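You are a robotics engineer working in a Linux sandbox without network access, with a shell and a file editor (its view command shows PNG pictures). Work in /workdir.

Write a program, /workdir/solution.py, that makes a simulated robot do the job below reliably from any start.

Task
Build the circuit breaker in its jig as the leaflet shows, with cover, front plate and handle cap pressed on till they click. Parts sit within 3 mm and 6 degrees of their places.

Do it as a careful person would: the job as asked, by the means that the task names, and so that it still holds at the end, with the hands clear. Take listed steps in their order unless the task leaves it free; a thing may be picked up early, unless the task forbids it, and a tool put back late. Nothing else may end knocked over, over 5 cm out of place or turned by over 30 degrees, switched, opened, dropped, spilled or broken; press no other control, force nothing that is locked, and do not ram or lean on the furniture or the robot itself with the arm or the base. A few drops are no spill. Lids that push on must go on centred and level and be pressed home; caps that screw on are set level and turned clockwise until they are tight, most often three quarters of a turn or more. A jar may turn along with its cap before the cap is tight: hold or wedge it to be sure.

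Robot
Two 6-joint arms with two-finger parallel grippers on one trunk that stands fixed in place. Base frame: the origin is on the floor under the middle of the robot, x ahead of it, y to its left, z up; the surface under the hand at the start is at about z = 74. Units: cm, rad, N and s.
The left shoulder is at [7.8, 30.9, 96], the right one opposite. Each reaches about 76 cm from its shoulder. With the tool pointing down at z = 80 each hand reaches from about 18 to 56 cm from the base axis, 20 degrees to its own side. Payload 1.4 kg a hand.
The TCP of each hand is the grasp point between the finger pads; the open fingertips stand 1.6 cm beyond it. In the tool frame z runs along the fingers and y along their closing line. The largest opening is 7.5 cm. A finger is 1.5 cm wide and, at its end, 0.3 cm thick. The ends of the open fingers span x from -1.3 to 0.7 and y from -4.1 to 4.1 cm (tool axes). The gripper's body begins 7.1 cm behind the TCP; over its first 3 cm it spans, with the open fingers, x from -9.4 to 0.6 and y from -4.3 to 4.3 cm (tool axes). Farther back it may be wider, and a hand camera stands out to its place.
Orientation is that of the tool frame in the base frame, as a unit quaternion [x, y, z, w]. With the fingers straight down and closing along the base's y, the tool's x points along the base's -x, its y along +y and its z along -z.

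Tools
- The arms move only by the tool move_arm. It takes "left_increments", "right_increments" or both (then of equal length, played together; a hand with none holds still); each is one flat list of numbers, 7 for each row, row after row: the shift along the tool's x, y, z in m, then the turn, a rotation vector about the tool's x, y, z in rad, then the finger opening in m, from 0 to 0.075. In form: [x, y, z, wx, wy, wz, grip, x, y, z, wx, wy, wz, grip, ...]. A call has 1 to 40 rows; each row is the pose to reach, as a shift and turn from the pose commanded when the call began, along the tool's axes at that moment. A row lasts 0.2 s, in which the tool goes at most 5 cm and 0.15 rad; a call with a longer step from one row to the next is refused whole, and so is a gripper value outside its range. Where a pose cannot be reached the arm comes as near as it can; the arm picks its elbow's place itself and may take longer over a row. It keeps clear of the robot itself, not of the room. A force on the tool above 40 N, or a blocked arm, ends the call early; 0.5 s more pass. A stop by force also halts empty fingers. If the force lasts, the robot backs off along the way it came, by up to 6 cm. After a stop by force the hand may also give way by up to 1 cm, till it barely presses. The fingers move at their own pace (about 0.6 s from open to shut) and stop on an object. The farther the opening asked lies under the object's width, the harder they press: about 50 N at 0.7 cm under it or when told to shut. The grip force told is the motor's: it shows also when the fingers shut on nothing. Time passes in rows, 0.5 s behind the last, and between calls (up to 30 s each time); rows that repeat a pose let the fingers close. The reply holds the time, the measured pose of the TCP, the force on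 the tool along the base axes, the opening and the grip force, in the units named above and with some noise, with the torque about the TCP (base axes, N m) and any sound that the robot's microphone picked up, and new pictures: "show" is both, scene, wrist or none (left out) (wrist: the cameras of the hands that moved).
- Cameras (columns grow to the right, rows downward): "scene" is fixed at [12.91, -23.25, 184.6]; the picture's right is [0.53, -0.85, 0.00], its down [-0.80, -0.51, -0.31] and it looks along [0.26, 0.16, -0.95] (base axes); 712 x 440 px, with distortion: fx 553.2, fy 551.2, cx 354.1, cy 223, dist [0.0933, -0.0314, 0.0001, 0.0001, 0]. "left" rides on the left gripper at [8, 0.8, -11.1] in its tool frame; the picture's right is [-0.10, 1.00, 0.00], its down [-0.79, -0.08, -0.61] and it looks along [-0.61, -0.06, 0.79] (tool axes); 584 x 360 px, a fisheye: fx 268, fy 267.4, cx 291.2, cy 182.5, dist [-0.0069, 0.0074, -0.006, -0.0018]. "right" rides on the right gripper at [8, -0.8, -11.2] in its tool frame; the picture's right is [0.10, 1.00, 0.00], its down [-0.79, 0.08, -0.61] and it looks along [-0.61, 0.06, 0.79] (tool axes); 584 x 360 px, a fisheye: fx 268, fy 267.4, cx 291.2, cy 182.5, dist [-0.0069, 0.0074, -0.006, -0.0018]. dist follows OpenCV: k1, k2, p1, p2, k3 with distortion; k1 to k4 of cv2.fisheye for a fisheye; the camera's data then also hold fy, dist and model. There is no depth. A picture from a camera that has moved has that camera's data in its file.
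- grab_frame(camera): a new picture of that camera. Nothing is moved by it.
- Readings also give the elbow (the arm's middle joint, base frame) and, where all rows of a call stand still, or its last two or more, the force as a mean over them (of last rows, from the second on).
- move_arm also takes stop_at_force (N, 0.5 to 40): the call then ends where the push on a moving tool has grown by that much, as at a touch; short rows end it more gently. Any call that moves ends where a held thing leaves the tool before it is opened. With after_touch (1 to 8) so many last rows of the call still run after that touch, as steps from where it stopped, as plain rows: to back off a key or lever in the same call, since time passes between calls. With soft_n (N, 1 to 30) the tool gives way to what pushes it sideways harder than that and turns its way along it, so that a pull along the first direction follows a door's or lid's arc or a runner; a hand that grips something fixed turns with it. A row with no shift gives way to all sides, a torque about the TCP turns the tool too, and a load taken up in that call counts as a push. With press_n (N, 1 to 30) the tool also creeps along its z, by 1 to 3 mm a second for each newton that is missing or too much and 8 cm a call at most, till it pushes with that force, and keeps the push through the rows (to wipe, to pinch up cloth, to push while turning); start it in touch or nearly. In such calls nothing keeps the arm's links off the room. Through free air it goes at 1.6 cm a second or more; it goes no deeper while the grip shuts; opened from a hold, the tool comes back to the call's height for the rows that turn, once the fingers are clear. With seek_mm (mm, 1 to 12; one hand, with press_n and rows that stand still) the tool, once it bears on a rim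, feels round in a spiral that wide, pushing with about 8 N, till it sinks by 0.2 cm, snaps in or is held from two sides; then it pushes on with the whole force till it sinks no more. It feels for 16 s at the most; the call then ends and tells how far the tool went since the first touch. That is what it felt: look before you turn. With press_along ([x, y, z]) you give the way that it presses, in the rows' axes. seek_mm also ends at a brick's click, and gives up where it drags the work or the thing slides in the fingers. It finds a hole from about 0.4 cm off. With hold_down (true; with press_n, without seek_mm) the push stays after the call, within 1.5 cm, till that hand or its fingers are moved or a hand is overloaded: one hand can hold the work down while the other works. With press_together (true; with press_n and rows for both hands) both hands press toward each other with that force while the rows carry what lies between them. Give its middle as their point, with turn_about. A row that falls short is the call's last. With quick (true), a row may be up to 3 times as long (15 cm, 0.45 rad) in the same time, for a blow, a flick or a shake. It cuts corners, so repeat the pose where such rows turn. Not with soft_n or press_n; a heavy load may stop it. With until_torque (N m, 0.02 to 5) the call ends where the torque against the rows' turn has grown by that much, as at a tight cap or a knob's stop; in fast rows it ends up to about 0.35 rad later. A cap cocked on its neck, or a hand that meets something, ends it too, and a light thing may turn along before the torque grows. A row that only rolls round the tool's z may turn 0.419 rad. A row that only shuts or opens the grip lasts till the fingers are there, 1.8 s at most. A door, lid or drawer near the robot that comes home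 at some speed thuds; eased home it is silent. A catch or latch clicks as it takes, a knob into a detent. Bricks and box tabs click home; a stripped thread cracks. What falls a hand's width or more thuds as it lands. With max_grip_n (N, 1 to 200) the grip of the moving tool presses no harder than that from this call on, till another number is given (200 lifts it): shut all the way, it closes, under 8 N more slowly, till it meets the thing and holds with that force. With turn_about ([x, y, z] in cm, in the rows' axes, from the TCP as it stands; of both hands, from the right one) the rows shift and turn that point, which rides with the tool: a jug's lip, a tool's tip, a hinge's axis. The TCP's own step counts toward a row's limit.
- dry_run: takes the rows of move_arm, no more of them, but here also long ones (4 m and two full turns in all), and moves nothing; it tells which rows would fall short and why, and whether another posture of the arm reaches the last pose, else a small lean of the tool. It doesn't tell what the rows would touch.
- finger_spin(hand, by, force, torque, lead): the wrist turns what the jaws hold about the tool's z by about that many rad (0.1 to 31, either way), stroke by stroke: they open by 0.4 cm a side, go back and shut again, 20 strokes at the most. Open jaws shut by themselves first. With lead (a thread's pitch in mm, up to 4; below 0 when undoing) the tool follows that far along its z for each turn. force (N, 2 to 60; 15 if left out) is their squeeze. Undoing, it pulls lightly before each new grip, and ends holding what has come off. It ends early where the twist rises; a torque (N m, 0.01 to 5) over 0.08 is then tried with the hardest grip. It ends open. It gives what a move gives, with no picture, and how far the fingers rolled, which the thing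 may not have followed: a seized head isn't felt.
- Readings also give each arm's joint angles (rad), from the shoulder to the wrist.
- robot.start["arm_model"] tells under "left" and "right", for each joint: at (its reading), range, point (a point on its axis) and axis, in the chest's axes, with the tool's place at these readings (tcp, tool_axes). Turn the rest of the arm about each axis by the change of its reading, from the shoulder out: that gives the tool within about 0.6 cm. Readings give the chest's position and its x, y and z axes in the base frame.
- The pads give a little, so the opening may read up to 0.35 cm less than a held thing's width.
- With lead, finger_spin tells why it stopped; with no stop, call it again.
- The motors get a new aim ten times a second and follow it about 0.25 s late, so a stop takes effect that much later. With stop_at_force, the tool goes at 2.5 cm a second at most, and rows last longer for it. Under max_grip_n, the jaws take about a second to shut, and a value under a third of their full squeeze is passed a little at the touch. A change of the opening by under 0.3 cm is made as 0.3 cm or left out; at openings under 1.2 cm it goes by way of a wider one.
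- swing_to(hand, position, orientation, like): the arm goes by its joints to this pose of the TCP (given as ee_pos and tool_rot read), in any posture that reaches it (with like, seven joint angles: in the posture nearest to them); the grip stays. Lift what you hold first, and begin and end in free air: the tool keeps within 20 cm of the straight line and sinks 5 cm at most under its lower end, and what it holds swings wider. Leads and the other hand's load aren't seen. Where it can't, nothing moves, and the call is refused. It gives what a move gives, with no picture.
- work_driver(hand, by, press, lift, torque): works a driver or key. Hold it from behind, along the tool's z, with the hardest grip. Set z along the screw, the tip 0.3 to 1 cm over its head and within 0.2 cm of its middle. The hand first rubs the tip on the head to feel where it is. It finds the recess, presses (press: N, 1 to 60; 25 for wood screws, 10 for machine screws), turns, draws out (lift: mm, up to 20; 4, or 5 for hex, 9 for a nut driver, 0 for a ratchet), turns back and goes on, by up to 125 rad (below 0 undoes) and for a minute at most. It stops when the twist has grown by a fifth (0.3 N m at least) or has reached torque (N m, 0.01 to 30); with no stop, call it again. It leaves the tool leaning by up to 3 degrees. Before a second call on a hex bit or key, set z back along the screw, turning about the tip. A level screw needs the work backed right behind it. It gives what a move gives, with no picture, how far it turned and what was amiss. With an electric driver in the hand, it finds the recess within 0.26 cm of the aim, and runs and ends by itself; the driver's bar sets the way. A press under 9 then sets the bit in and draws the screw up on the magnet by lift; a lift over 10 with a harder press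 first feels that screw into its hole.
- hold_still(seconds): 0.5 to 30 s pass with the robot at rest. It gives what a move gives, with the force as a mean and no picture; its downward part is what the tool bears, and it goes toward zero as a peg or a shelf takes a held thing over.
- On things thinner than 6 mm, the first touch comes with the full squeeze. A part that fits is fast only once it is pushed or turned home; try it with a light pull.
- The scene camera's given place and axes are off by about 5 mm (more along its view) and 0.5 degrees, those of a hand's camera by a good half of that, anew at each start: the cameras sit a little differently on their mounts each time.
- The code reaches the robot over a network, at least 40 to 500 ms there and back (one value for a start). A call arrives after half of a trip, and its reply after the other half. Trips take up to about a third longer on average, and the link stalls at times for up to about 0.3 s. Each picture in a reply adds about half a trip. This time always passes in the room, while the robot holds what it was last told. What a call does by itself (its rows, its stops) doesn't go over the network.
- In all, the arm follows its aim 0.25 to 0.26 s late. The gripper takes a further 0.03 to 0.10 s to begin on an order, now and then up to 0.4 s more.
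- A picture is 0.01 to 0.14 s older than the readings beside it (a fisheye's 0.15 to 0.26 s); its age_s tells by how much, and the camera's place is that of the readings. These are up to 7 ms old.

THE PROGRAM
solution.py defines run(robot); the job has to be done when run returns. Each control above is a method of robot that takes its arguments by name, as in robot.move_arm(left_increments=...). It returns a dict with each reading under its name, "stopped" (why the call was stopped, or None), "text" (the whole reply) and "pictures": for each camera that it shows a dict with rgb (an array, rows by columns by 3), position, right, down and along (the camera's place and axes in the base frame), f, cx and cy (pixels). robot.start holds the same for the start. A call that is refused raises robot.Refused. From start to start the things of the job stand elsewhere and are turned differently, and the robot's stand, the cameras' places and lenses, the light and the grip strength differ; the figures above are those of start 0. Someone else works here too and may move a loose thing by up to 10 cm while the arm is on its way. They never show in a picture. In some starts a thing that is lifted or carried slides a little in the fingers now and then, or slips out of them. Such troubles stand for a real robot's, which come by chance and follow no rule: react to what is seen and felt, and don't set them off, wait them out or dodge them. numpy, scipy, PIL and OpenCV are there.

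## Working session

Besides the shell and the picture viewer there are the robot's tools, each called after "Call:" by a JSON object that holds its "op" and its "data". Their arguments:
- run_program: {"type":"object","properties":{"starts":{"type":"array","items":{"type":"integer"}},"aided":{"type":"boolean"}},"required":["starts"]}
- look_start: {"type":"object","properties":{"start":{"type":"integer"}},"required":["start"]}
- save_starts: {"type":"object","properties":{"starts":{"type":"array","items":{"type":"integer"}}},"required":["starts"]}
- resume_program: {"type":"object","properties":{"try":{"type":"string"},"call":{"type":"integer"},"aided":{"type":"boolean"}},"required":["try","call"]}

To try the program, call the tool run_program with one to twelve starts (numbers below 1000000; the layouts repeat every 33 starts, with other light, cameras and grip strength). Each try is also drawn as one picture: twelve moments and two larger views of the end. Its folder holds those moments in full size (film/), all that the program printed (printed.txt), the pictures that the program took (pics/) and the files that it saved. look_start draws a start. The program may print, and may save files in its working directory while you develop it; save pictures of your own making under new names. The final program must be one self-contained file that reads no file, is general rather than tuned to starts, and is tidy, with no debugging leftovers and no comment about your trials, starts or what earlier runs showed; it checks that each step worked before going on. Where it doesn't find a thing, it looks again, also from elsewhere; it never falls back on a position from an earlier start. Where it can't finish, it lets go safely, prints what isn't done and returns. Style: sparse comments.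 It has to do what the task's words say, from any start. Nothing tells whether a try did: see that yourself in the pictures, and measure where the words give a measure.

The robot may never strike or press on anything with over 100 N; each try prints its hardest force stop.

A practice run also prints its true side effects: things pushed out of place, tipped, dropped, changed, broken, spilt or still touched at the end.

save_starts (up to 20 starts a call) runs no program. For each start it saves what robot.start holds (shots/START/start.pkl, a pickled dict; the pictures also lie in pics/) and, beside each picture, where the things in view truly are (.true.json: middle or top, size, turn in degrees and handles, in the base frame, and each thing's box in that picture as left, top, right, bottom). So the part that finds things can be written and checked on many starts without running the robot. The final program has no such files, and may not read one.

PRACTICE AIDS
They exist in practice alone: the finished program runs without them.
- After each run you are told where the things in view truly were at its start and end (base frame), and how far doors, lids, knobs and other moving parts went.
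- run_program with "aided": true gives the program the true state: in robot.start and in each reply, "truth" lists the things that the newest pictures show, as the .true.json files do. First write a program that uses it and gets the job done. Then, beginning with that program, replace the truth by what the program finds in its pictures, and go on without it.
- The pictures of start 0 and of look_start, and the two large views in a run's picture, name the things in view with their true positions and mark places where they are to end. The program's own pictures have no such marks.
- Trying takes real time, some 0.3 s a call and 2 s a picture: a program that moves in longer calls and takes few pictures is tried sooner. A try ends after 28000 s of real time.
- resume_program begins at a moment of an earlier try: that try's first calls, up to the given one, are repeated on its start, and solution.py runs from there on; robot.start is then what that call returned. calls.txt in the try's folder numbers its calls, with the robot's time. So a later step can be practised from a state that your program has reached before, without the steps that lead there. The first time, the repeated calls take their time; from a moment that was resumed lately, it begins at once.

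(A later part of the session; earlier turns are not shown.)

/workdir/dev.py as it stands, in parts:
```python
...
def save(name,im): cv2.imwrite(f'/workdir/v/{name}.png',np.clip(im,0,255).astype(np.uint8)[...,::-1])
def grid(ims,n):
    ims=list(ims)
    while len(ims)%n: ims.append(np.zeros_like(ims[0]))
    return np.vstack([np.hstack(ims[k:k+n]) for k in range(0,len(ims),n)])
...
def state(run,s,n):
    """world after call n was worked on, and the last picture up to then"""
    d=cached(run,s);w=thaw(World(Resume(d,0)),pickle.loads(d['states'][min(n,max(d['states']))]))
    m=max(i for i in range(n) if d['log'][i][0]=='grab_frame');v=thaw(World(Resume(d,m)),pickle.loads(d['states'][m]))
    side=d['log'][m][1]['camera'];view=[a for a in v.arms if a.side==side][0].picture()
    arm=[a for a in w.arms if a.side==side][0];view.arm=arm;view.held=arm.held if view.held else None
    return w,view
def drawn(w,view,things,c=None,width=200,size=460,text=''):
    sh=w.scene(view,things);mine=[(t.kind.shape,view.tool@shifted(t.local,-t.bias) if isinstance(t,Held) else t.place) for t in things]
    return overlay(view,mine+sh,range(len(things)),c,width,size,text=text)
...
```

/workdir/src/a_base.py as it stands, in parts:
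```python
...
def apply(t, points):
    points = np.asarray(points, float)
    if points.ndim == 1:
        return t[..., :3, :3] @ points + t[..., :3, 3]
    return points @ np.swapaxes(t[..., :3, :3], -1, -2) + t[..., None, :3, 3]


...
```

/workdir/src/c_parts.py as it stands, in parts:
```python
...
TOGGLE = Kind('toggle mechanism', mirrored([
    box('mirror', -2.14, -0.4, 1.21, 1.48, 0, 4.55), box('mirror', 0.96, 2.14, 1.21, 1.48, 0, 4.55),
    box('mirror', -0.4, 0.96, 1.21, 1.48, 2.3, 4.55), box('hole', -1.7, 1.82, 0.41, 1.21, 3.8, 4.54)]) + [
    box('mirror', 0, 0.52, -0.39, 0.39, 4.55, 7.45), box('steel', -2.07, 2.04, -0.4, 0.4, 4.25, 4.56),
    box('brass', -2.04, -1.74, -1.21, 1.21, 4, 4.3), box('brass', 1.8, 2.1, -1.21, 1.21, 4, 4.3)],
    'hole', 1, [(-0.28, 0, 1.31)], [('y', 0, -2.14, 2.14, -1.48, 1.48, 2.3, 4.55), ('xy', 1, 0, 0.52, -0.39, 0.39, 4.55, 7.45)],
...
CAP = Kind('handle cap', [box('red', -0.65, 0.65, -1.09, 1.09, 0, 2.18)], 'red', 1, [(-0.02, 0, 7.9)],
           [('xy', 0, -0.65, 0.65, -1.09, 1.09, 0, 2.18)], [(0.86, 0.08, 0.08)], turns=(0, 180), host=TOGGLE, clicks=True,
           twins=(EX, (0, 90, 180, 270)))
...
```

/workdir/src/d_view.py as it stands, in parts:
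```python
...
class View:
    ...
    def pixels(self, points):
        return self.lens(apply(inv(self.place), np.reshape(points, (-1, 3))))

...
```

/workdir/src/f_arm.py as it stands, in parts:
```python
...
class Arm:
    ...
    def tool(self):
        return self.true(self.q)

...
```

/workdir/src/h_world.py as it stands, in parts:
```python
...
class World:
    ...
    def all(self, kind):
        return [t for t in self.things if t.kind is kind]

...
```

View /workdir/v/a.png

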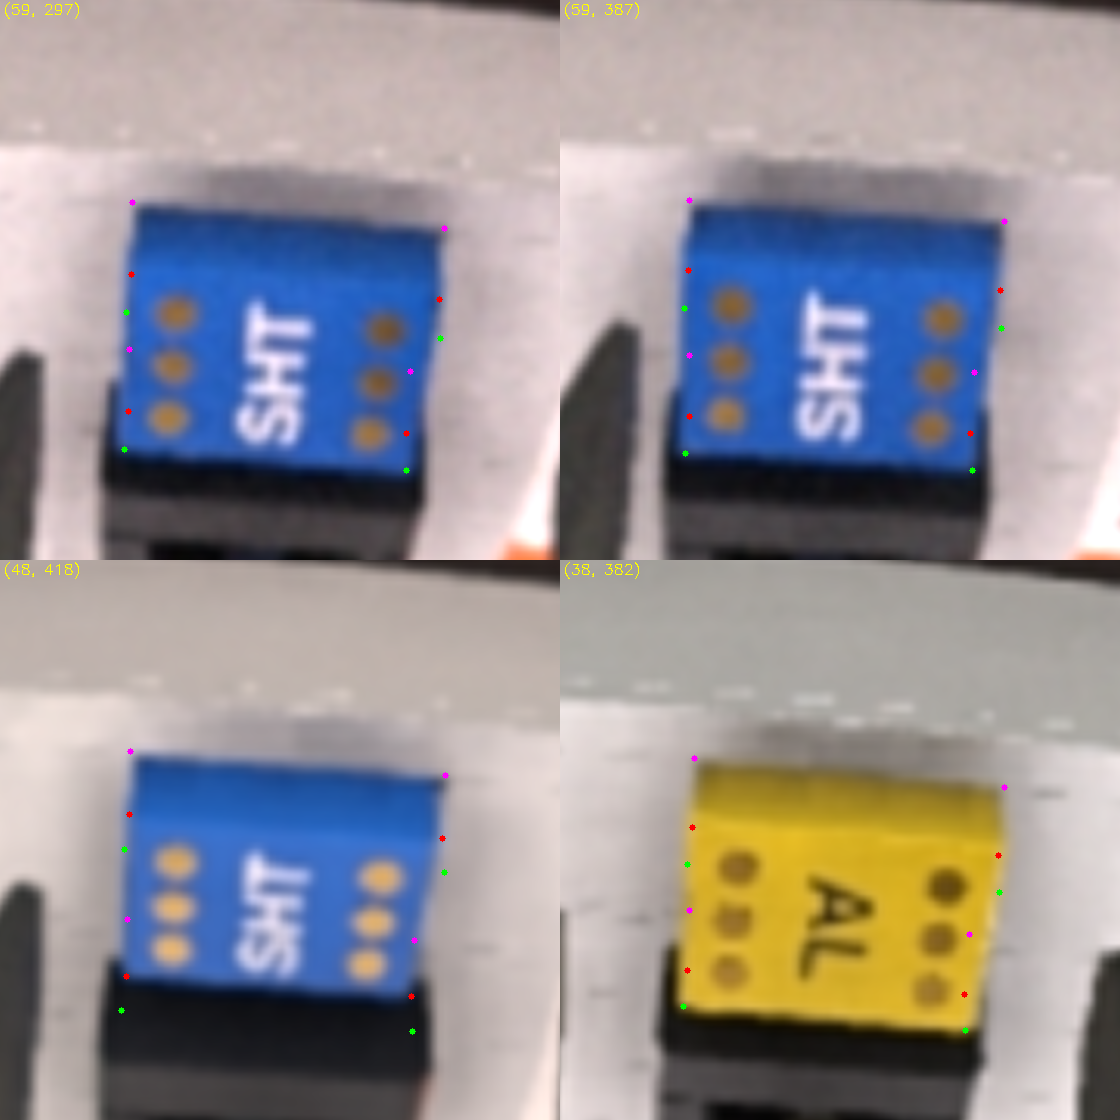

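```bash
cd /workdir && awk '/MARK handle cap 0/{p=1} p' runs/016_start48/say.txt | grep -v "rehearsed\| jig \| host \|MARK" | sed 's/  */ /g; s/\[ /[/g; s/False//' | awk '/peck/{last=$0;next} /through/{sub(/ \[[^]]*\] -?[0-9.]+ \[[^ ]* [^ ]* /," F ",last); sub(/through/,""); print last, $0; next} {print}' | cut -c1-110 | awk '$1<566 || ($1>577 && $1<602)'
```

```text
439 sight 1.15+0.95 [-0.17 -0.16 0.02] -0.4
439 examine handle cap [0. -1.5 0. 0. ]
441 sight 0.69+0.96 [0.34 0.07 -0.04] -3.0
441 examine handle cap [0. -3. 0. 0.]
443 sight 1.21+0.95 [-0.32 0.17 0.08] 0.1
443 examine handle cap [-1.5 -4.5 0. 0. ]
445 sight 0.64+0.94 [0.39 0.11 -0.02] 3.9
445 examine handle cap [-1.5 -6. 0. 0. ]
447 sight 1.22+0.84 [-0.38 0.06 0.38] -0.7
447 examine handle cap [-3. -6. 0. 0.]
450 sight 0.24+1.00 [-0.72 1.06 -0.03] 2.0
450 examine handle cap [-3. -7.5 0. 0. ]
450 examine handle cap [-3. -7.5 0. 0. ]
450 examine handle cap [-3. -7.5 0. 0. ]
452 sight 0.02+0.92 [0.33 0.07 -0.01] 0.2
452 TROUBLE the handle cap is not where it was
459 still there? handle cap [38.31 25.06 75.09] 1.96
459 looked again; missing []
461 sight 1.12+0.94 [0.01 -0.09 0.06] 0.6
461 examine handle cap [0. -1.5 0. 0. ]
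463 sight 0.79+0.96 [0.04 0.28 -0.04] -1.6
463 examine handle cap [-0.29 -2.99 0. 0. ]
465 sight 1.19+0.96 [-0.32 -0.04 0.08] -1.4
465 examine handle cap [-0.29 -4.49 -1.5 0. ]
467 sight 0.63+0.91 [0.59 0.14 -0. ] 4.0
467 examine handle cap [-0.29 -5.99 -1.5 0. ]
469 sight 1.21+0.79 [-0.51 0.01 0.4 ] -1.3
469 examine handle cap [-0.29 -5.99 -3. 0. ]
472 sight 0.22+0.99 [-0.59 1.03 -0.02] 1.6
472 examine handle cap [-0.29 -7.49 -3. 0. ]
472 examine handle cap [-0.29 -7.49 -3. 0. ]
472 examine handle cap [-0.29 -7.49 -3. 0. ]
474 sight 0.04+0.93 [0.36 0.05 0. ] -0.2
474 TROUBLE the handle cap is not where it was
481 still there? handle cap [38.38 25.03 75.09] 1.94
481 looked again; missing []
483 sight 1.13+0.99 [-0.04 -0.07 0.14] 0.8
483 examine handle cap [0. -1.5 0. 0. ]
485 sight 0.73+0.97 [-0.01 0.2 0.04] -2.5
485 examine handle cap [0. -3. 0. 0.]
487 sight 1.19+0.94 [-0.31 -0.09 0.13] -0.2
487 examine handle cap [-1.5 -4.5 0. 0. ]
489 sight 0.63+0.91 [0.55 0.35 0.06] 3.5
489 examine handle cap [-1.5 -6. 0. 0. ]
491 sight 1.21+0.78 [-0.55 -0.05 0.46] -1.3
491 examine handle cap [-3. -6. 0. 0.]
494 sight 0.27+1.00 [-0.77 1.26 -0.01] 1.4
494 examine handle cap [-3. -7.5 0. 0. ]
494 examine handle cap [-3. -7.5 0. 0. ]
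494 examine handle cap [-3. -7.5 0. 0. ]
496 sight 0.04+0.86 [0.38 0.13 -0. ] 0.3
496 TROUBLE the handle cap is not where it was
503 still there? handle cap [38.39 25.01 75.09] 1.99
503 looked again; missing []
505 sight 1.15+0.98 [0.05 -0.1 0.17] 0.3
505 examine handle cap [-1.5 0. 0. 0. ]
507 sight 0.85+0.96 [-0.19 0.17 0.07] -2.2
507 examine handle cap [-3. 0. 0. 0.]
509 sight 1.20+0.92 [-0.3 -0.06 0.13] -0.6
509 examine handle cap [-4.39 0. 0. -1.5 ]
511 sight 0.61+0.91 [0.64 0.35 0.06] 3.8
511 examine handle cap [-5.89 0. 0. -1.5 ]
513 sight 1.19+0.84 [-0.6 -0.05 0.5 ] -0.4
513 examine handle cap [-5.89 0. 0. -2.83]
516 sight 0.24+1.00 [-0.78 1.33 0. ] 0.8
516 examine handle cap [-7.39 0. 0. -2.83]
516 examine handle cap [-7.39 0. 0. -2.83]
516 examine handle cap [-7.39 0. 0. -2.83]
518 sight 0.03+1.00 [0.31 0.1 -0. ] -0.3
518 examine handle cap [-7.39 0. 0. -2.83]
518 examine handle cap [-7.39 0. 0. -2.83]
518 handle cap [-0.02 0. 7.9 ] hand [39. 25.] Lx45/31>[40. 8.]=3.4
523 sight 1.00+0.67 [-0.62 -0.48 -0.14] -0.4
524 at [0.37 0.17 0.01] [-0.38 0.3 -0.12] [-3. -1.6 3.5]
525 at [0.19 0.03 -0.16] [-0.46 0.55 -0.21] [-4.3 -1.4 4.8]
526 grip 1.32 of 1.30
527 held 0.87 [0.04 0.01 0.18] [-0. 0.03 0.01] bias -0.22
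530 hand 0.87 [-0.07 0. 0.11] [0. -2.46 -0.01] moved 0.09
531 down [0.16 0.07 0.16] [-3. 2. 9.8]
534 handle cap [-0.02 0. 7.9 ] hand [40. 8.] Rx0/0=0.7
538 sight 1.11+0.77 [0.14 0.34 -0.06] -1.1
539 at [-0.11 -0.15 -0.5 ] [0.58 0.11 -0.17] [0.3 0.1 1.2]
540 at [0.08 -0.05 -0.17] [0.22 0.09 0.08] [-0.7 -0.4 0. ]
541 grip 1.35 of 1.30
542 held 0.45 [-0.01 -0.02 0.01] [0.01 0. -0.02] bias 0.01
545 hand 0.61 [0.5 -0.02 -0.15] [0.01 -9.78 -0.03] moved 0.21
546 peck [-0.06 -0.07 1.09] F 7.8]  546 aim [-0. -0.]  0.00 drop 0.00
547 hand 0.62 [0.15 -0.01 -0.09] [0.01 -1.64 -0.02] moved 0.05
548 peck [-0.04 -0.09 1.11] F 8.5]  548 aim [-0. 0.08]  0.00 drop 0.00
549 peck [-0.01 -0.12 1.1 ] F 8.8]  549 aim [-0. 0.12]  0.00 drop 0.00
550 peck [-0.05 -0.15 1.1 ] F 9.9]  550 aim [-0. 0.16]  0.00 drop 0.00
551 hand 0.65 [0.12 -0. -0.09] [0. 0.69 -0. ] moved 0.06
552 peck [0.04 -0.05 1.1 ] F 10.1]  552 aim [-0. 0.16]  0.00 drop 0.00
553 peck [-0.09 0. 1.13] F 8. ]  553 aim [-0.04 0.16]  0.00 drop 0.00
554 peck [-0.06 -0.11 1.11] F 9.5]  554 aim [-0. 0.2]  0.00 drop 0.00
555 hand 0.67 [0.09 -0.01 -0.11] [-0. -0.17 -0.02] moved 0.02
556 peck [-0.01 -0.07 1.13] F 9.4]  556 aim [-0. 0.2]  0.00 drop 0.00
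557 peck [0.08 0.05 1.13] F 7.6]  557 aim [-0. 0.24]  0.00 drop 0.00
558 peck [0.1 -0.08 1.12] F 8.6]  558 aim [-0.04 0.28]  0.00 drop 0.00
559 hand 0.66 [0.07 -0.01 -0.11] [0. -1.02 -0.02] moved 0.02
560 peck [-0.1 0.01 1.17] F 9. ]  560 aim [-0.04 0.28]  0.00 drop 0.00
561 peck [0.01 0.06 1.17] F 9.7]  561 aim [-0.04 0.32]  0.00 drop 0.00
562 peck [-0.05 0.06 1.16] F 7.8]  562 aim [-0.04 0.24]  0.00 drop 0.00
563 hand 0.77 [0.09 -0.01 -0.17] [0. -2.31 -0.03] moved 0.07
564 peck [-0. -0.05 1.15] F 8.6]  564 aim [0.12 0.08]  0.00 drop 0.00
565 peck [0.04 -0.06 1.15] F 8.6]  565 aim [-0.04 0.2 ]  0.00 drop 0.00
580 hand 0.70 [0.02 -0. -0.04] [-0.01 -0.76 -0.02] moved 0.02
581 down [-0.39 0.17 0.56] [-3.7 -3. 16.6]
584 handle cap [-0.02 0. 7.9 ] hand [32. -29.] Rx0/0=0.7
587 sight 1.02+0.75 [-0.07 -0.23 0.03] -0.5
588 at [0.11 0.08 0.04] [-0.11 -0.25 0.02] [0.3 1.1 1.4]
589 grip 1.32 of 1.30
590 held 0.27 [-0.11 0. 0. ] [-0. -0. 0.] bias 0.03
593 hand 0.07 [0.01 0. 0.01] [-0. 0.03 0. ] moved 0.01
594 peck [-0.05 0.11 0.7 ] F 7.3]  594 aim [-0. -0.]  0.05 drop 0.00
595 hand 0.33 [0.09 -0. 0.06] [0. 0.26 -0. ] moved 0.11
596 peck [0.05 -0.01 0.7 ] F 5.4]  596 aim [-0. -0.]  0.07 drop 0.00
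597 peck [-0.02 0.05 0.67] F 5.1]  597 aim [-0. 0.04]  0.08 drop 0.00
598 peck [0.01 0.08 0.67] F 6.1]  598 aim [-0. -0.]  0.08 drop 0.00
599 hand 0.33 [0.05 0. 0.03] [-0. 0.14 0. ] moved 0.06
600 peck [0.04 -0.03 0.69] F 6.5]  600 aim [-0.04 -0. ]  0.05 drop 0.00
601 peck [-0.05 0.06 0.69] F 6.2]  601 aim [0.04 0.12]  0.01 drop 0.00
```

```bash
cd /workdir && ./py <<'E'
LOUD=False
ims=[]
for s,n in ((48,452),(48,474),(48,496),(48,545),(48,554),(48,593),(38,539),(40,643)):
    w,v=state(16,s,n);t=v.arm.held or w.all(CAP)[0]
    if v.arm.held: v.held=t
    c=v.pixels(apply(v.tool@t.local if v.arm.held else t.place,t.kind.shape.centre))[0]
    ims.append(drawn(w,v,[t]+w.all(TOGGLE)*bool(v.arm.held),c,130,330,text=(s,n)))
save('a',grid(ims,4))
E
```

```text
(no output)
```

View /workdir/v/a.png

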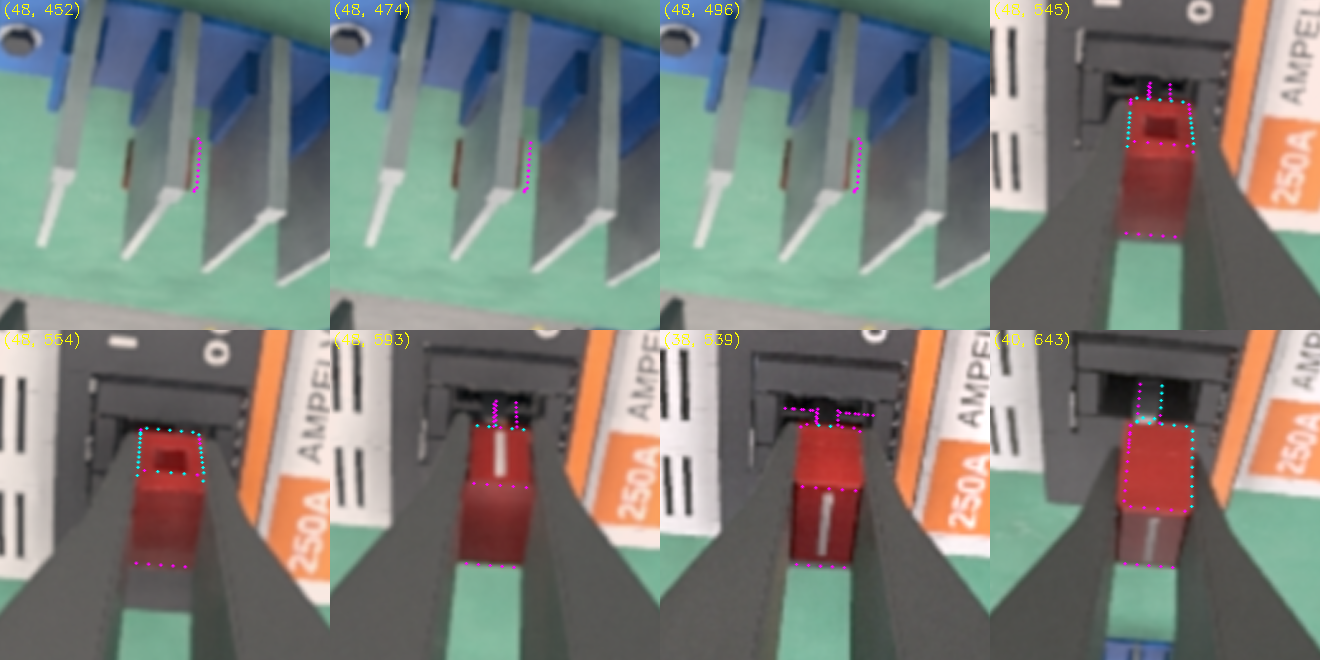

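```bash
cd /workdir && f(){ echo "== $1"; awk -v a=$2 -v b=$3 '$1>=a && $1<=b' runs/016_start$1/say.txt | grep -v "MARK\|still\| jig " | sed 's/  */ /g; s/\[ /[/g; s/False//' | cut -c1-110; }; f 38 163 188; f 38 274 320; f 40 125 162; f 48 131 139; f 48 177 200; f 48 305 350
```

```text
== 38
164 splitter pack [4.7 -3.4 1.8] spli [40. 2.] Rx0/0d0.3=2.1
167 rehearsed [0.03 0.05 0.24]
168 sight 0.98+0.94 [-0.05 0.22 0.01] 0.2
169 at [-0.08 -0.1 0.13] [0.06 0.02 -0.07] [-0.9 -0.4 0.7]
170 grip 2.52 of 2.58
171 held 0.81 [-0.06 0.02 0.04] [-0.01 0.24 0.04] bias -0.05
172 HEARD None stopped in row 5 (right hand): the held thing left the tool; the commanded pose is now the meas
172 TROUBLE the splitter pack slipped out of the fingers
179 looked again; missing []
179 splitter pack [4.7 -3.4 1.8] spli [38. -2.] Ly40/36>[41. -6.]=4.4
181 rehearsed [0.22 -0.27 0.48]
182 sight 0.71+0.90 [0.08 -0.07 0.01] 0.1
183 at [0.04 -0.14 -0.1 ] [0.23 0.32 -0.37] [-0.6 0. 1.4]
184 grip 2.89 of 3.02
185 held 0.67 [-0.45 -0.05 0.29] [0.04 0. 0.2 ] bias 0.50
187 rehearsed [0.13 0.23 -0.2 ]
188 hand 0.90 [0.12 0.03 -0.1 ] [0.05 -0.81 0.2 ] moved 0.05
== 38
274 sits 0.87 [-0.01 -0.07 -0.01] [0.09 0.56 0.05] by size 0.14
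277 sight 0.68+0.81 [0.02 -0.08 0.06] -0.3
277 sight 0.64+0.71 [0.01 0.02 0.09] -0.4
277 examine toggle mechanism [11.87 10.76]
277 toggle mechanism [-0.28 0. 1.31] togg [28. 20.] Ry20/20=1.5
280 rehearsed [-0.04 -0.17 -0.54]
281 sight 0.71+0.70 [-0.23 -0.29 0.09] -0.1
282 at [-0.57 -0.23 -0.89] [0.24 -0.55 -0.16] [0.6 0.1 1.4]
283 at [-0.59 -0.21 -0.92] [0.35 -0.47 -0.02] [0.8 2.5 0.7]
284 at [-0.53 -0.16 -0.92] [0.24 -0.71 -0.16] [0. -0.1 1.6]
284 TROUBLE the fingers do not get down round the toggle mechanism
291 looked again; missing []
293 sight 0.72+0.79 [-0.03 -0.07 0.11] -0.3
293 sight 0.70+0.67 [-0.04 -0.01 0.14] -0.4
293 examine toggle mechanism [12.07 10.97]
293 toggle mechanism [-0.28 0. 1.31] togg [28. 20.] Ry20/20=2.1
296 rehearsed [0.02 0.05 0.29]
297 sight 0.74+0.70 [-0.32 -0.3 0.11] 0.0
298 at [-0.62 -0.08 -0.72] [0.38 -0.66 -0.15] [0.3 0.2 1.2]
299 at [-0.57 -0.24 -0.76] [0.27 -0.41 -0.21] [-0.5 -0.3 0.5]
300 at [-0.51 -0.14 -0.76] [0.45 -0.58 -0.16] [-0.5 1. 0.9]
300 TROUBLE the fingers do not get down round the toggle mechanism
307 looked again; missing []
309 sight 0.68+0.76 [-0.04 -0.09 0.07] -0.3
309 sight 0.66+0.68 [-0.05 0. 0.09] -0.2
309 examine toggle mechanism [11.52 10.71]
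311 sight 1.21+0.90 [-0.1 -0.18 0.08] 0.4
311 sight 1.10+0.86 [-0.09 -0.08 0.02] 0.3
311 examine toggle mechanism [28.36 26.35]
311 toggle mechanism [-0.28 0. 1.31] togg [28. 20.] Ry30/30d0.0=2.3
314 rehearsed [-0.01 0.12 0.72]
315 sight 0.67+0.68 [-0.33 -0.23 0.1 ] 0.0
316 at [-0.19 -0.18 -0.03] [0.4 -0.26 -0.22] [-0.1 -1.4 1.3]
317 grip 2.92 of 2.96
318 held 0.61 [-0.09 -0.02 -0.04] [-0.25 -0.01 0.36] bias 0.13
320 rehearsed [-0.44 -0.16 -0.74]
== 40
126 sits 0.96 [-0.05 0.08 0.01] [0.5 0.95 1.16] by size 0.34
126 splitter pack [4.7 0. 1.8] spli [29. 16.] Ry10/10d0.1=1.3
128 rehearsed [-0.28 -0.36 -1.16]
129 rehearsed [-0.06 -0.13 -0.42]
130 sight 0.88+0.82 [0.1 -0.07 0.41] -1.1
131 at [-0.3 0.13 -0.93] [0.11 0.11 0.12] [1. 1.8 0.8]
132 at [-0.41 0.43 -1.58] [-0.69 -0.32 0.31] [0.8 1.6 0.2]
133 at [-0.38 0.31 -1.29] [-0.33 0.13 0.27] [1. 2.7 0.4]
133 TROUBLE the fingers do not get down round the splitter pack
140 looked again; missing []
140 splitter pack [4.7 0. 1.8] spli [29. 16.] Ry10/10d0.0=2.0
143 rehearsed [0.05 0.02 0.04]
144 sight 0.98+0.83 [-0.03 0.02 0.4 ] 0.0
145 at [-0.29 0.32 -1.15] [-0.45 0.03 0.17] [1. 1.6 0.3]
146 at [-0.34 0.33 -1.4 ] [-0.46 -0.09 0.17] [1.3 2.1 0.2]
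147 at [-0.15 0.12 -0.76] [0.01 -0.11 0.25] [-1.4 -1.5 -0.1]
147 TROUBLE the fingers do not get down round the splitter pack
154 looked again; missing []
154 splitter pack [4.7 0. 1.8] spli [29. 16.] Rx10/10d0.1=2.3
157 rehearsed [0.07 0.26 0.97]
158 sight 1.21+0.92 [0.03 -0.04 0.16] 0.8
159 at [-0.26 -0.12 -0.26] [0.37 -0.84 -0.29] [-1. -0.8 1.8]
160 at [0.05 -0.01 0.07] [0.24 -0.5 -0.04] [-1.4 0.9 0.1]
161 grip 2.54 of 2.58
162 held 0.64 [-0.01 0.01 -0.13] [0. -0.21 0.03] bias 0.19
== 48
131 sight 1.23+0.89 [0.22 -0.17 -0. ] 0.3
132 at [-0.36 0.01 -0.88] [0.04 -0.2 -0.1 ] [0. 1.6 1.5]
133 at [-0.12 0.01 -0.49] [0.06 0.27 -0.21] [-0.8 0. 0.4]
134 at [0.19 -0.05 0.37] [0.05 0.49 0.13] [2.5 0.6 0.5]
135 grip 2.54 of 2.58
136 held 0.70 [-0.01 0.04 -0.05] [0.02 -0.24 -0.14] bias 0.14
138 rehearsed [0.15 0.12 0.56]
139 hand 0.65 [0.09 0.01 -0.09] [0.02 -0.15 -0.01] moved 0.02
139 TROUBLE the splitter pack sits badly in the fingers
== 48
179 sits 0.85 [-0.09 0.05 -0. ] [0.58 -0.29 -0.13] by size 0.30
179 splitter pack [4.7 -3.4 1.8] spli [64. 7.] Ly35/35>[38. 2.]=4.4
182 rehearsed [-0.02 -0.07 0.43]
183 sight 1.15+0.90 [0.2 -0.76 -0.5 ] 1.1
183 TROUBLE something stands next to the splitter pack
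188 looked again; missing []
188 splitter pack [4.7 -3.4 1.8] spli [63. 7.] Ly30/30>[38. 2.]=4.5
191 rehearsed [0.07 -0.05 -0.15]
192 sight 1.14+0.90 [0.88 -0.4 -0.24] -0.3
192 TROUBLE something stands next to the splitter pack
197 looked again; missing []
197 splitter pack [4.7 -3.4 1.8] spli [63. 7.] Ly40/40>[38. 2.]=4.6
200 rehearsed [0.06 0.06 0.07]
== 48
305 peck [0.08 -0.02 3.21] [0.21 0.17 1.34] 2.57 [-1. 1.6 -1.4] 
305 aim [-0. -0.] through 0.00 drop 0.00
306 hand 0.75 [0.05 -0. 0.06] [0. 3.11 0.19] moved 0.16
307 peck [0.31 0.12 3.66] [0.51 -0.19 1.46] 3.35 [1.8 -4.1 2.6] 
308 peck [0.19 0.11 3.59] [0.51 -0.2 1.46] 2.57 [1.5 -4.4 4.4] 
308 aim [-0.04 0.04] through 0.00 drop 0.00
309 peck [-0.12 0.23 4.29] [0.35 0.6 1.47] 3.35 [-2.4 2. 2.2] 
309 aim [-0. -0.04] through 0.00 drop 0.00
310 peck [0.57 0.13 3.7 ] [1.08 -0.27 1.37] 3.35 [3. -4.4 2.4] 
311 peck [0.42 -0.04 3.6 ] [0.65 -0.53 1.34] 2.57 [1.9 -3.3 3.4] 
311 aim [-0. -0.04] through 0.00 drop 0.00
312 hand 0.71 [-0.04 -0. 0. ] [0.07 -0.48 0.05] moved 0.04
313 peck [0.37 -0.39 4.38] [1.13 -0.46 1.36] 3.35 [-0.8 0.9 -1.1] 
313 aim [0.04 -0. ] through 0.00 drop 0.00
314 peck [0.29 0.27 3.59] [0.58 -0.8 1.44] 3.35 [1.3 -4.7 3.3] 
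315 peck [0.39 0.03 3.49] [0.27 -1.15 1.3 ] 2.57 [3. -4.3 7.1] 
315 aim [-0. 0.08] through 0.00 drop 0.00
316 peck [0.26 0.09 3.56] [0.02 -0.7 1.3 ] 3.35 [0.7 -1.1 2. ] 
317 peck [0.27 -0.03 3. ] [-0.07 -1.06 1.17] 2.57 [1.3 -0.1 0.7] 
318 peck [0.31 0.01 1.39] [0.05 -1.17 1.29] 1.40 [0. -0.8 0.1] 
319 peck [0.23 0.03 0. ] [0.28 -1.06 1.18] -0.90 [0.9 -2.7 5.4] 
319 aim [-0. -0.04] through 0.84 drop 0.00
320 hand 0.70 [0.02 -0. 0.01] [0.07 1.14 0.09] moved 0.06
321 peck [0.26 0.17 3.63] [0.34 -0.8 1.44] 3.35 [-0.7 0. 3.2] 
322 peck [0.29 0.02 2.54] [0.23 -0.81 1.43] 2.57 [0.3 0.5 -0.6] 
323 peck [0.31 -0.01 2.33] [0.26 -1.28 1.42] 1.40 [0.5 -2.1 5.1] 
323 aim [0.12 -0.04] through 0.00 drop 0.00
324 peck [0.25 0.14 3.65] [0.47 -1.03 1.32] 3.35 [2.1 -3.9 4.2] 
325 peck [0.21 -0.05 2.47] [0.37 -0.92 1.21] 2.57 [2.5 -3.8 1. ] 
326 peck [0.26 0.01 2.35] [0.39 -1.51 1.3 ] 1.40 [2.7 -4.7 4.6] 
326 aim [0.12 -0.04] through 0.00 drop 0.00
327 peck [-0.14 -0.07 4.28] [-0. -0.36 1.09] 3.35 [1.3 -2.9 6.1] 
327 aim [0.12 -0.04] through 0.00 drop 0.00
328 hand 0.72 [0.01 -0. -0.07] [0.12 -0.85 0.09] moved 0.05
329 peck [0.27 0.06 2.99] [0.29 -0.84 1.27] 3.35 [1.2 -2.8 -0.2] 
330 peck [0.19 0.07 2.44] [0.52 -0.73 1.28] 2.57 [0.7 -1. 1.6] 
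331 peck [0.2 0.04 1.25] [0.41 -0.85 1.39] 1.40 [0.4 -1.9 0.4] 
332 peck [0.06 0.04 0.06] [0.52 -0.86 1.39] -0.90 [0.2 -2.7 5. ] 
332 aim [0.12 -0.04] through 0.99 drop 0.00
332 end [0.82 -0.11 0.09]
336 sits 0.39 [-0.3 -0.05 -0.01] [4.94 0.54 1.2 ] by size 0.38
336 DOES NOT SIT
339 pressed 8 [0.2 -1.7 9.1] 
343 sits 0.45 [-0.06 -0.41 0.02] [-1.89 0.93 1.57] by size 0.33
343 DOES NOT SIT
346 pressed 8 [1. -1.1 9.7] 
350 sits 0.49 [-0.03 0.06 -0.01] [4.81 0.7 0.25] by size 0.29
350 cover [0. 0. 2.77] cove [30. -31.] Rx0/0=1.2
```

```bash
cd /workdir && wc -l src/*.py devlog.py dev.py && cat src/a_base.py src/b_shape.py
```

```text
   103 src/a_base.py
   124 src/b_shape.py
   145 src/c_parts.py
   188 src/d_view.py
    80 src/e_chain.py
   165 src/f_arm.py
    74 src/g_relief.py
   147 src/h_world.py
   242 src/i_find.py
   224 src/j_plan.py
   177 src/k_close.py
   280 src/l_work.py
    60 devlog.py
   107 dev.py
  2116 total
import functools
import itertools

import cv2
import numpy as np
from scipy import fft
from scipy.spatial import ConvexHull
from scipy.spatial.transform import Rotation

EX, EY, EZ = np.eye(3)
DOWN = np.diag([-1.0, 1, -1, 1])


# ---------------------------------------------------------------- geometry (cm, rad)

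def skew(v):
    return np.array([[0, -v[2], v[1]], [v[2], 0, -v[0]], [-v[1], v[0], 0]])


def rot(v):
    angle = np.sqrt(np.dot(v, v))
    if angle < 1e-12:
        return np.eye(3)
    k = skew(np.asarray(v) / angle)
    return np.eye(3) + np.sin(angle) * k + (1 - np.cos(angle)) * k @ k


def rotvec(r):
    v = np.stack([r[..., 2, 1] - r[..., 1, 2], r[..., 0, 2] - r[..., 2, 0], r[..., 1, 0] - r[..., 0, 1]], -1) / 2
    s, c = np.linalg.norm(v, axis=-1), (np.trace(r, axis1=-2, axis2=-1) - 1) / 2
    if np.min(c) < -0.99:
        return Rotation.from_matrix(r).as_rotvec()
    return v * (np.arctan2(s, c) / np.maximum(s, 1e-12))[..., None]


def pose(p=(0, 0, 0), r=None):
    t = np.eye(4)
    t[:3, 3] = p
    if r is not None:
        t[:3, :3] = r
    return t


def turn(axis, degrees):
    return pose(r=rot(axis * np.radians(degrees)))


def inv(t):
    back = np.array(t)
    back[..., :3, :3] = np.swapaxes(t[..., :3, :3], -1, -2)
    back[..., :3, 3:] = -back[..., :3, :3] @ t[..., :3, 3:]
    return back


def apply(t, points):
    points = np.asarray(points, float)
    if points.ndim == 1:
        return t[..., :3, :3] @ points + t[..., :3, 3]
    return points @ np.swapaxes(t[..., :3, :3], -1, -2) + t[..., None, :3, 3]


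def twist(d):
    return pose(d[:3], rot(d[3:]))


def untwist(t):
    return np.concatenate([t[..., :3, 3], rotvec(t[..., :3, :3])], -1)


def adjoint(t):
    """Carries a twist from the frame t to the frame that t is given in."""
    r = t[:3, :3]
    return np.block([[r, skew(t[:3, 3]) @ r], [0 * r, r]])


def shifted(t, d):
    moved = np.array(t)
    moved[..., :3, 3] += d
    return moved


def heading(t):
    return np.degrees(np.arctan2(t[1, 0] - t[0, 1], t[0, 0] + t[1, 1]))


def tilt(t):
    return np.degrees(np.arccos(np.clip(t[..., 2, 2], -1, 1)))


def wrap(degrees):
    return (degrees + 180) % 360 - 180


def norm(v):
    return float(np.linalg.norm(v))


class Trouble(Exception):
    """A step that did not work; with a spot, things there may not be as they are believed to be."""

    def __init__(self, text, spot=None):
        super().__init__(text)
        self.spot = spot

# ---------------------------------------------------------------- shapes

PAINT = {  # colour of an upper face and of a side face, with the mat as it is given here
    'mat': ((100, 160, 130), (65, 104, 85)), 'board': ((150, 88, 63), (84, 55, 38)),
    'black': ((62, 59, 60), (27, 26, 26)), 'hole': ((52, 50, 51), (30, 29, 28)),
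    'steel': ((218, 210, 213), (108, 116, 108)), 'copper': ((224, 129, 74), (85, 63, 32)),
    'red': ((232, 74, 70), (121, 34, 27)), 'brown': ((155, 97, 70), (97, 56, 30)),
    'cream': ((243, 230, 210), (132, 125, 100)), 'white': ((250, 240, 243), (134, 134, 128)),
    'orange': ((270, 146, 86), (150, 85, 40)), 'blue': ((105, 143, 222), (19, 66, 124)),
    'navy': ((51, 93, 170), (12, 40, 88)), 'yellow': ((258, 220, 78), (140, 118, 22)),
    'grey': ((165, 162, 165), (78, 83, 91)), 'mirror': ((185, 182, 183), (83, 107, 94)),
    'slate': ((80, 76, 78), (37, 34, 31)), 'brass': ((163, 140, 76), (95, 97, 43)),
    'stack': ((110, 112, 114), (62, 62, 60)), 'paper': ((230, 214, 203), (200, 188, 176)),
    'finger': ((55, 55, 55), (50, 52, 51)),
}
PAINTS = list(PAINT)
TONES = np.array(list(PAINT.values()), np.float32)
FINGER, METALS = PAINTS.index('finger'), [PAINTS.index('steel'), PAINTS.index('mirror')]


def box(paint, x0, x1, y0, y1, z0, z1):
    return paint, np.array(list(itertools.product((x0, x1), (y0, y1), (z0, z1))), float)


def patch(paint, x0, x1, y0, y1, z):
    return box(paint, x0, x1, y0, y1, z - 0.01, z + 0.01)


def peg(paint, centre, radius, length, axis=2, sides=8):
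    a = (np.arange(sides) + 0.5) * 2 * np.pi / sides
    ring = [(radius * np.cos(t), radius * np.sin(t), h) for h in (0, length) for t in a]
    return paint, np.roll(np.array(ring), axis + 1, axis=1) + centre


def mirrored(solids, axis=1):
    return solids + [(paint, v * (1 - 2 * np.eye(3)[axis])) for paint, v in solids]


def spread(solids, offsets):
    return [(paint, v + o) for o in offsets for paint, v in solids]


class Shape:
    """A thing made of painted convex solids."""

    def __init__(self, solids, step=0.25):
        planes, first, paints, ends, sides, points, base = [], [], [], [], [], [], 0
        for paint, v in solids:
            faces = []
            for eq in ConvexHull(v).equations:
                if not any(np.abs(eq - f).max() < 1e-6 for f in faces):
                    faces.append(eq)
            faces = np.array(faces)
            on = np.abs(v @ faces[:, :3].T + faces[:, 3]) < 1e-6
            size = np.ptp(v, axis=0)
            thin = int(np.argmin(size))
            for i, j in itertools.combinations(range(len(v)), 2):
                shared = np.flatnonzero(on[i] & on[j])
                doubled = size[thin] < 0.05 and min(v[i, thin], v[j, thin]) < v[:, thin].mean()
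                if len(shared) == 2 and not doubled and paint != 'finger':
                    ends.append((base + i, base + j))
                    sides.append(shared + len(planes) if size[thin] >= 0.05 else (-1, -1))
            first.append(len(planes))
            planes += list(faces)
            paints += [PAINTS.index(paint)] * len(faces)
            points.append(v)
            base += len(v)
        self.solids, self.points = points, np.vstack(points)
        self.planes, self.paints, counts = np.array(planes), np.array(paints), np.diff(first + [len(planes)])
        self.groups = [np.array(first)[counts == n, None] + np.arange(n) for n in np.unique(counts)]
        self.lo, self.hi = self.points.min(0), self.points.max(0)
        self.centre, self.radius = (self.lo + self.hi) / 2, norm(self.hi - self.lo) / 2
        marks = []
        for (i, j), faces in zip(ends, sides):
            n = int(norm(self.points[i] - self.points[j]) / step + 0.4)
            marks += [(i, j, *faces, (k + 0.5) / n) for k in range(n)]
        marks = np.array(marks).reshape(-1, 5)
        self.ends, self.sides, self.share = marks[:, :2].astype(int), marks[:, 2:4].astype(int), marks[:, 4:]
        a, b = self.points[self.ends[:, 0]], self.points[self.ends[:, 1]]
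        self.marks = a + (b - a) * self.share
        self.tangents = (b - a) / np.linalg.norm(b - a, axis=1, keepdims=True)

    def cast(self, origin, rays):
        """Distance to the first face along each ray (own frame), and that face."""
        gap = self.planes[:, :3] @ origin + self.planes[:, 3]
        scaled = (-self.planes[:, :3] / np.where(gap == 0, 1e-9, gap)[:, None]).astype(np.float32)
        rays = np.ascontiguousarray(rays.T, np.float32)
        nearest, face = np.full(rays.shape[1], 1e-6, np.float32), np.zeros(rays.shape[1], int)
        for group in self.groups:
            ranked = np.take_along_axis(group, np.argsort(-gap[group], 1), 1)
            count = np.maximum((gap[group] > 0).sum(1, keepdims=True), 1)
            front = np.take_along_axis(ranked, np.minimum(np.arange(count.max()), count - 1), 1).T
            back = np.take_along_axis(ranked, np.maximum(np.arange(count.min(), group.shape[1]), count), 1).T
            entering = (scaled[front.ravel()] @ rays).reshape(*front.shape, -1)  # inverse distances
            enter = entering.min(0)
            enter *= enter > (scaled[back.ravel()] @ rays).reshape(*back.shape, -1).max(0)
            i = np.flatnonzero(enter.max(0) > nearest)
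            solid = enter[:, i].argmax(0)
            nearest[i], face[i] = enter[solid, i], front[entering[:, solid, i].argmin(0), solid]
        return 1 / nearest, face


def cast(things, origin, rays):
    """Depth, paint, upward part of the normal and thing met by each ray; the mat where none is met."""
    n = len(rays)
    depth, paint, which = np.full(n, 1e4), np.zeros(n, int), np.full(n, -1)
    normal = np.tile(EZ, (n, 1))
    for k, (shape, t) in enumerate(things):
        to = apply(t, shape.centre) - origin
        near = np.flatnonzero(to @ to - np.maximum(rays @ to, 0) ** 2 < shape.radius ** 2)
        for part in np.array_split(near, len(near) // 2000 + 1) if len(near) else ():
            d, face = shape.cast(apply(inv(t), origin), rays[part] @ t[:3, :3])
            hit = d < depth[part]
            i, face = part[hit], face[hit]
            depth[i], paint[i], which[i] = d[hit], shape.paints[face], k
            normal[i] = shape.planes[face, :3] @ t[:3, :3].T
    return depth, paint, normal, which


def tone(paint, normal):
    up = np.clip(normal[:, 2:], 0, 1)
    return TONES[paint, 0] * up + TONES[paint, 1] * (1 - up)
```

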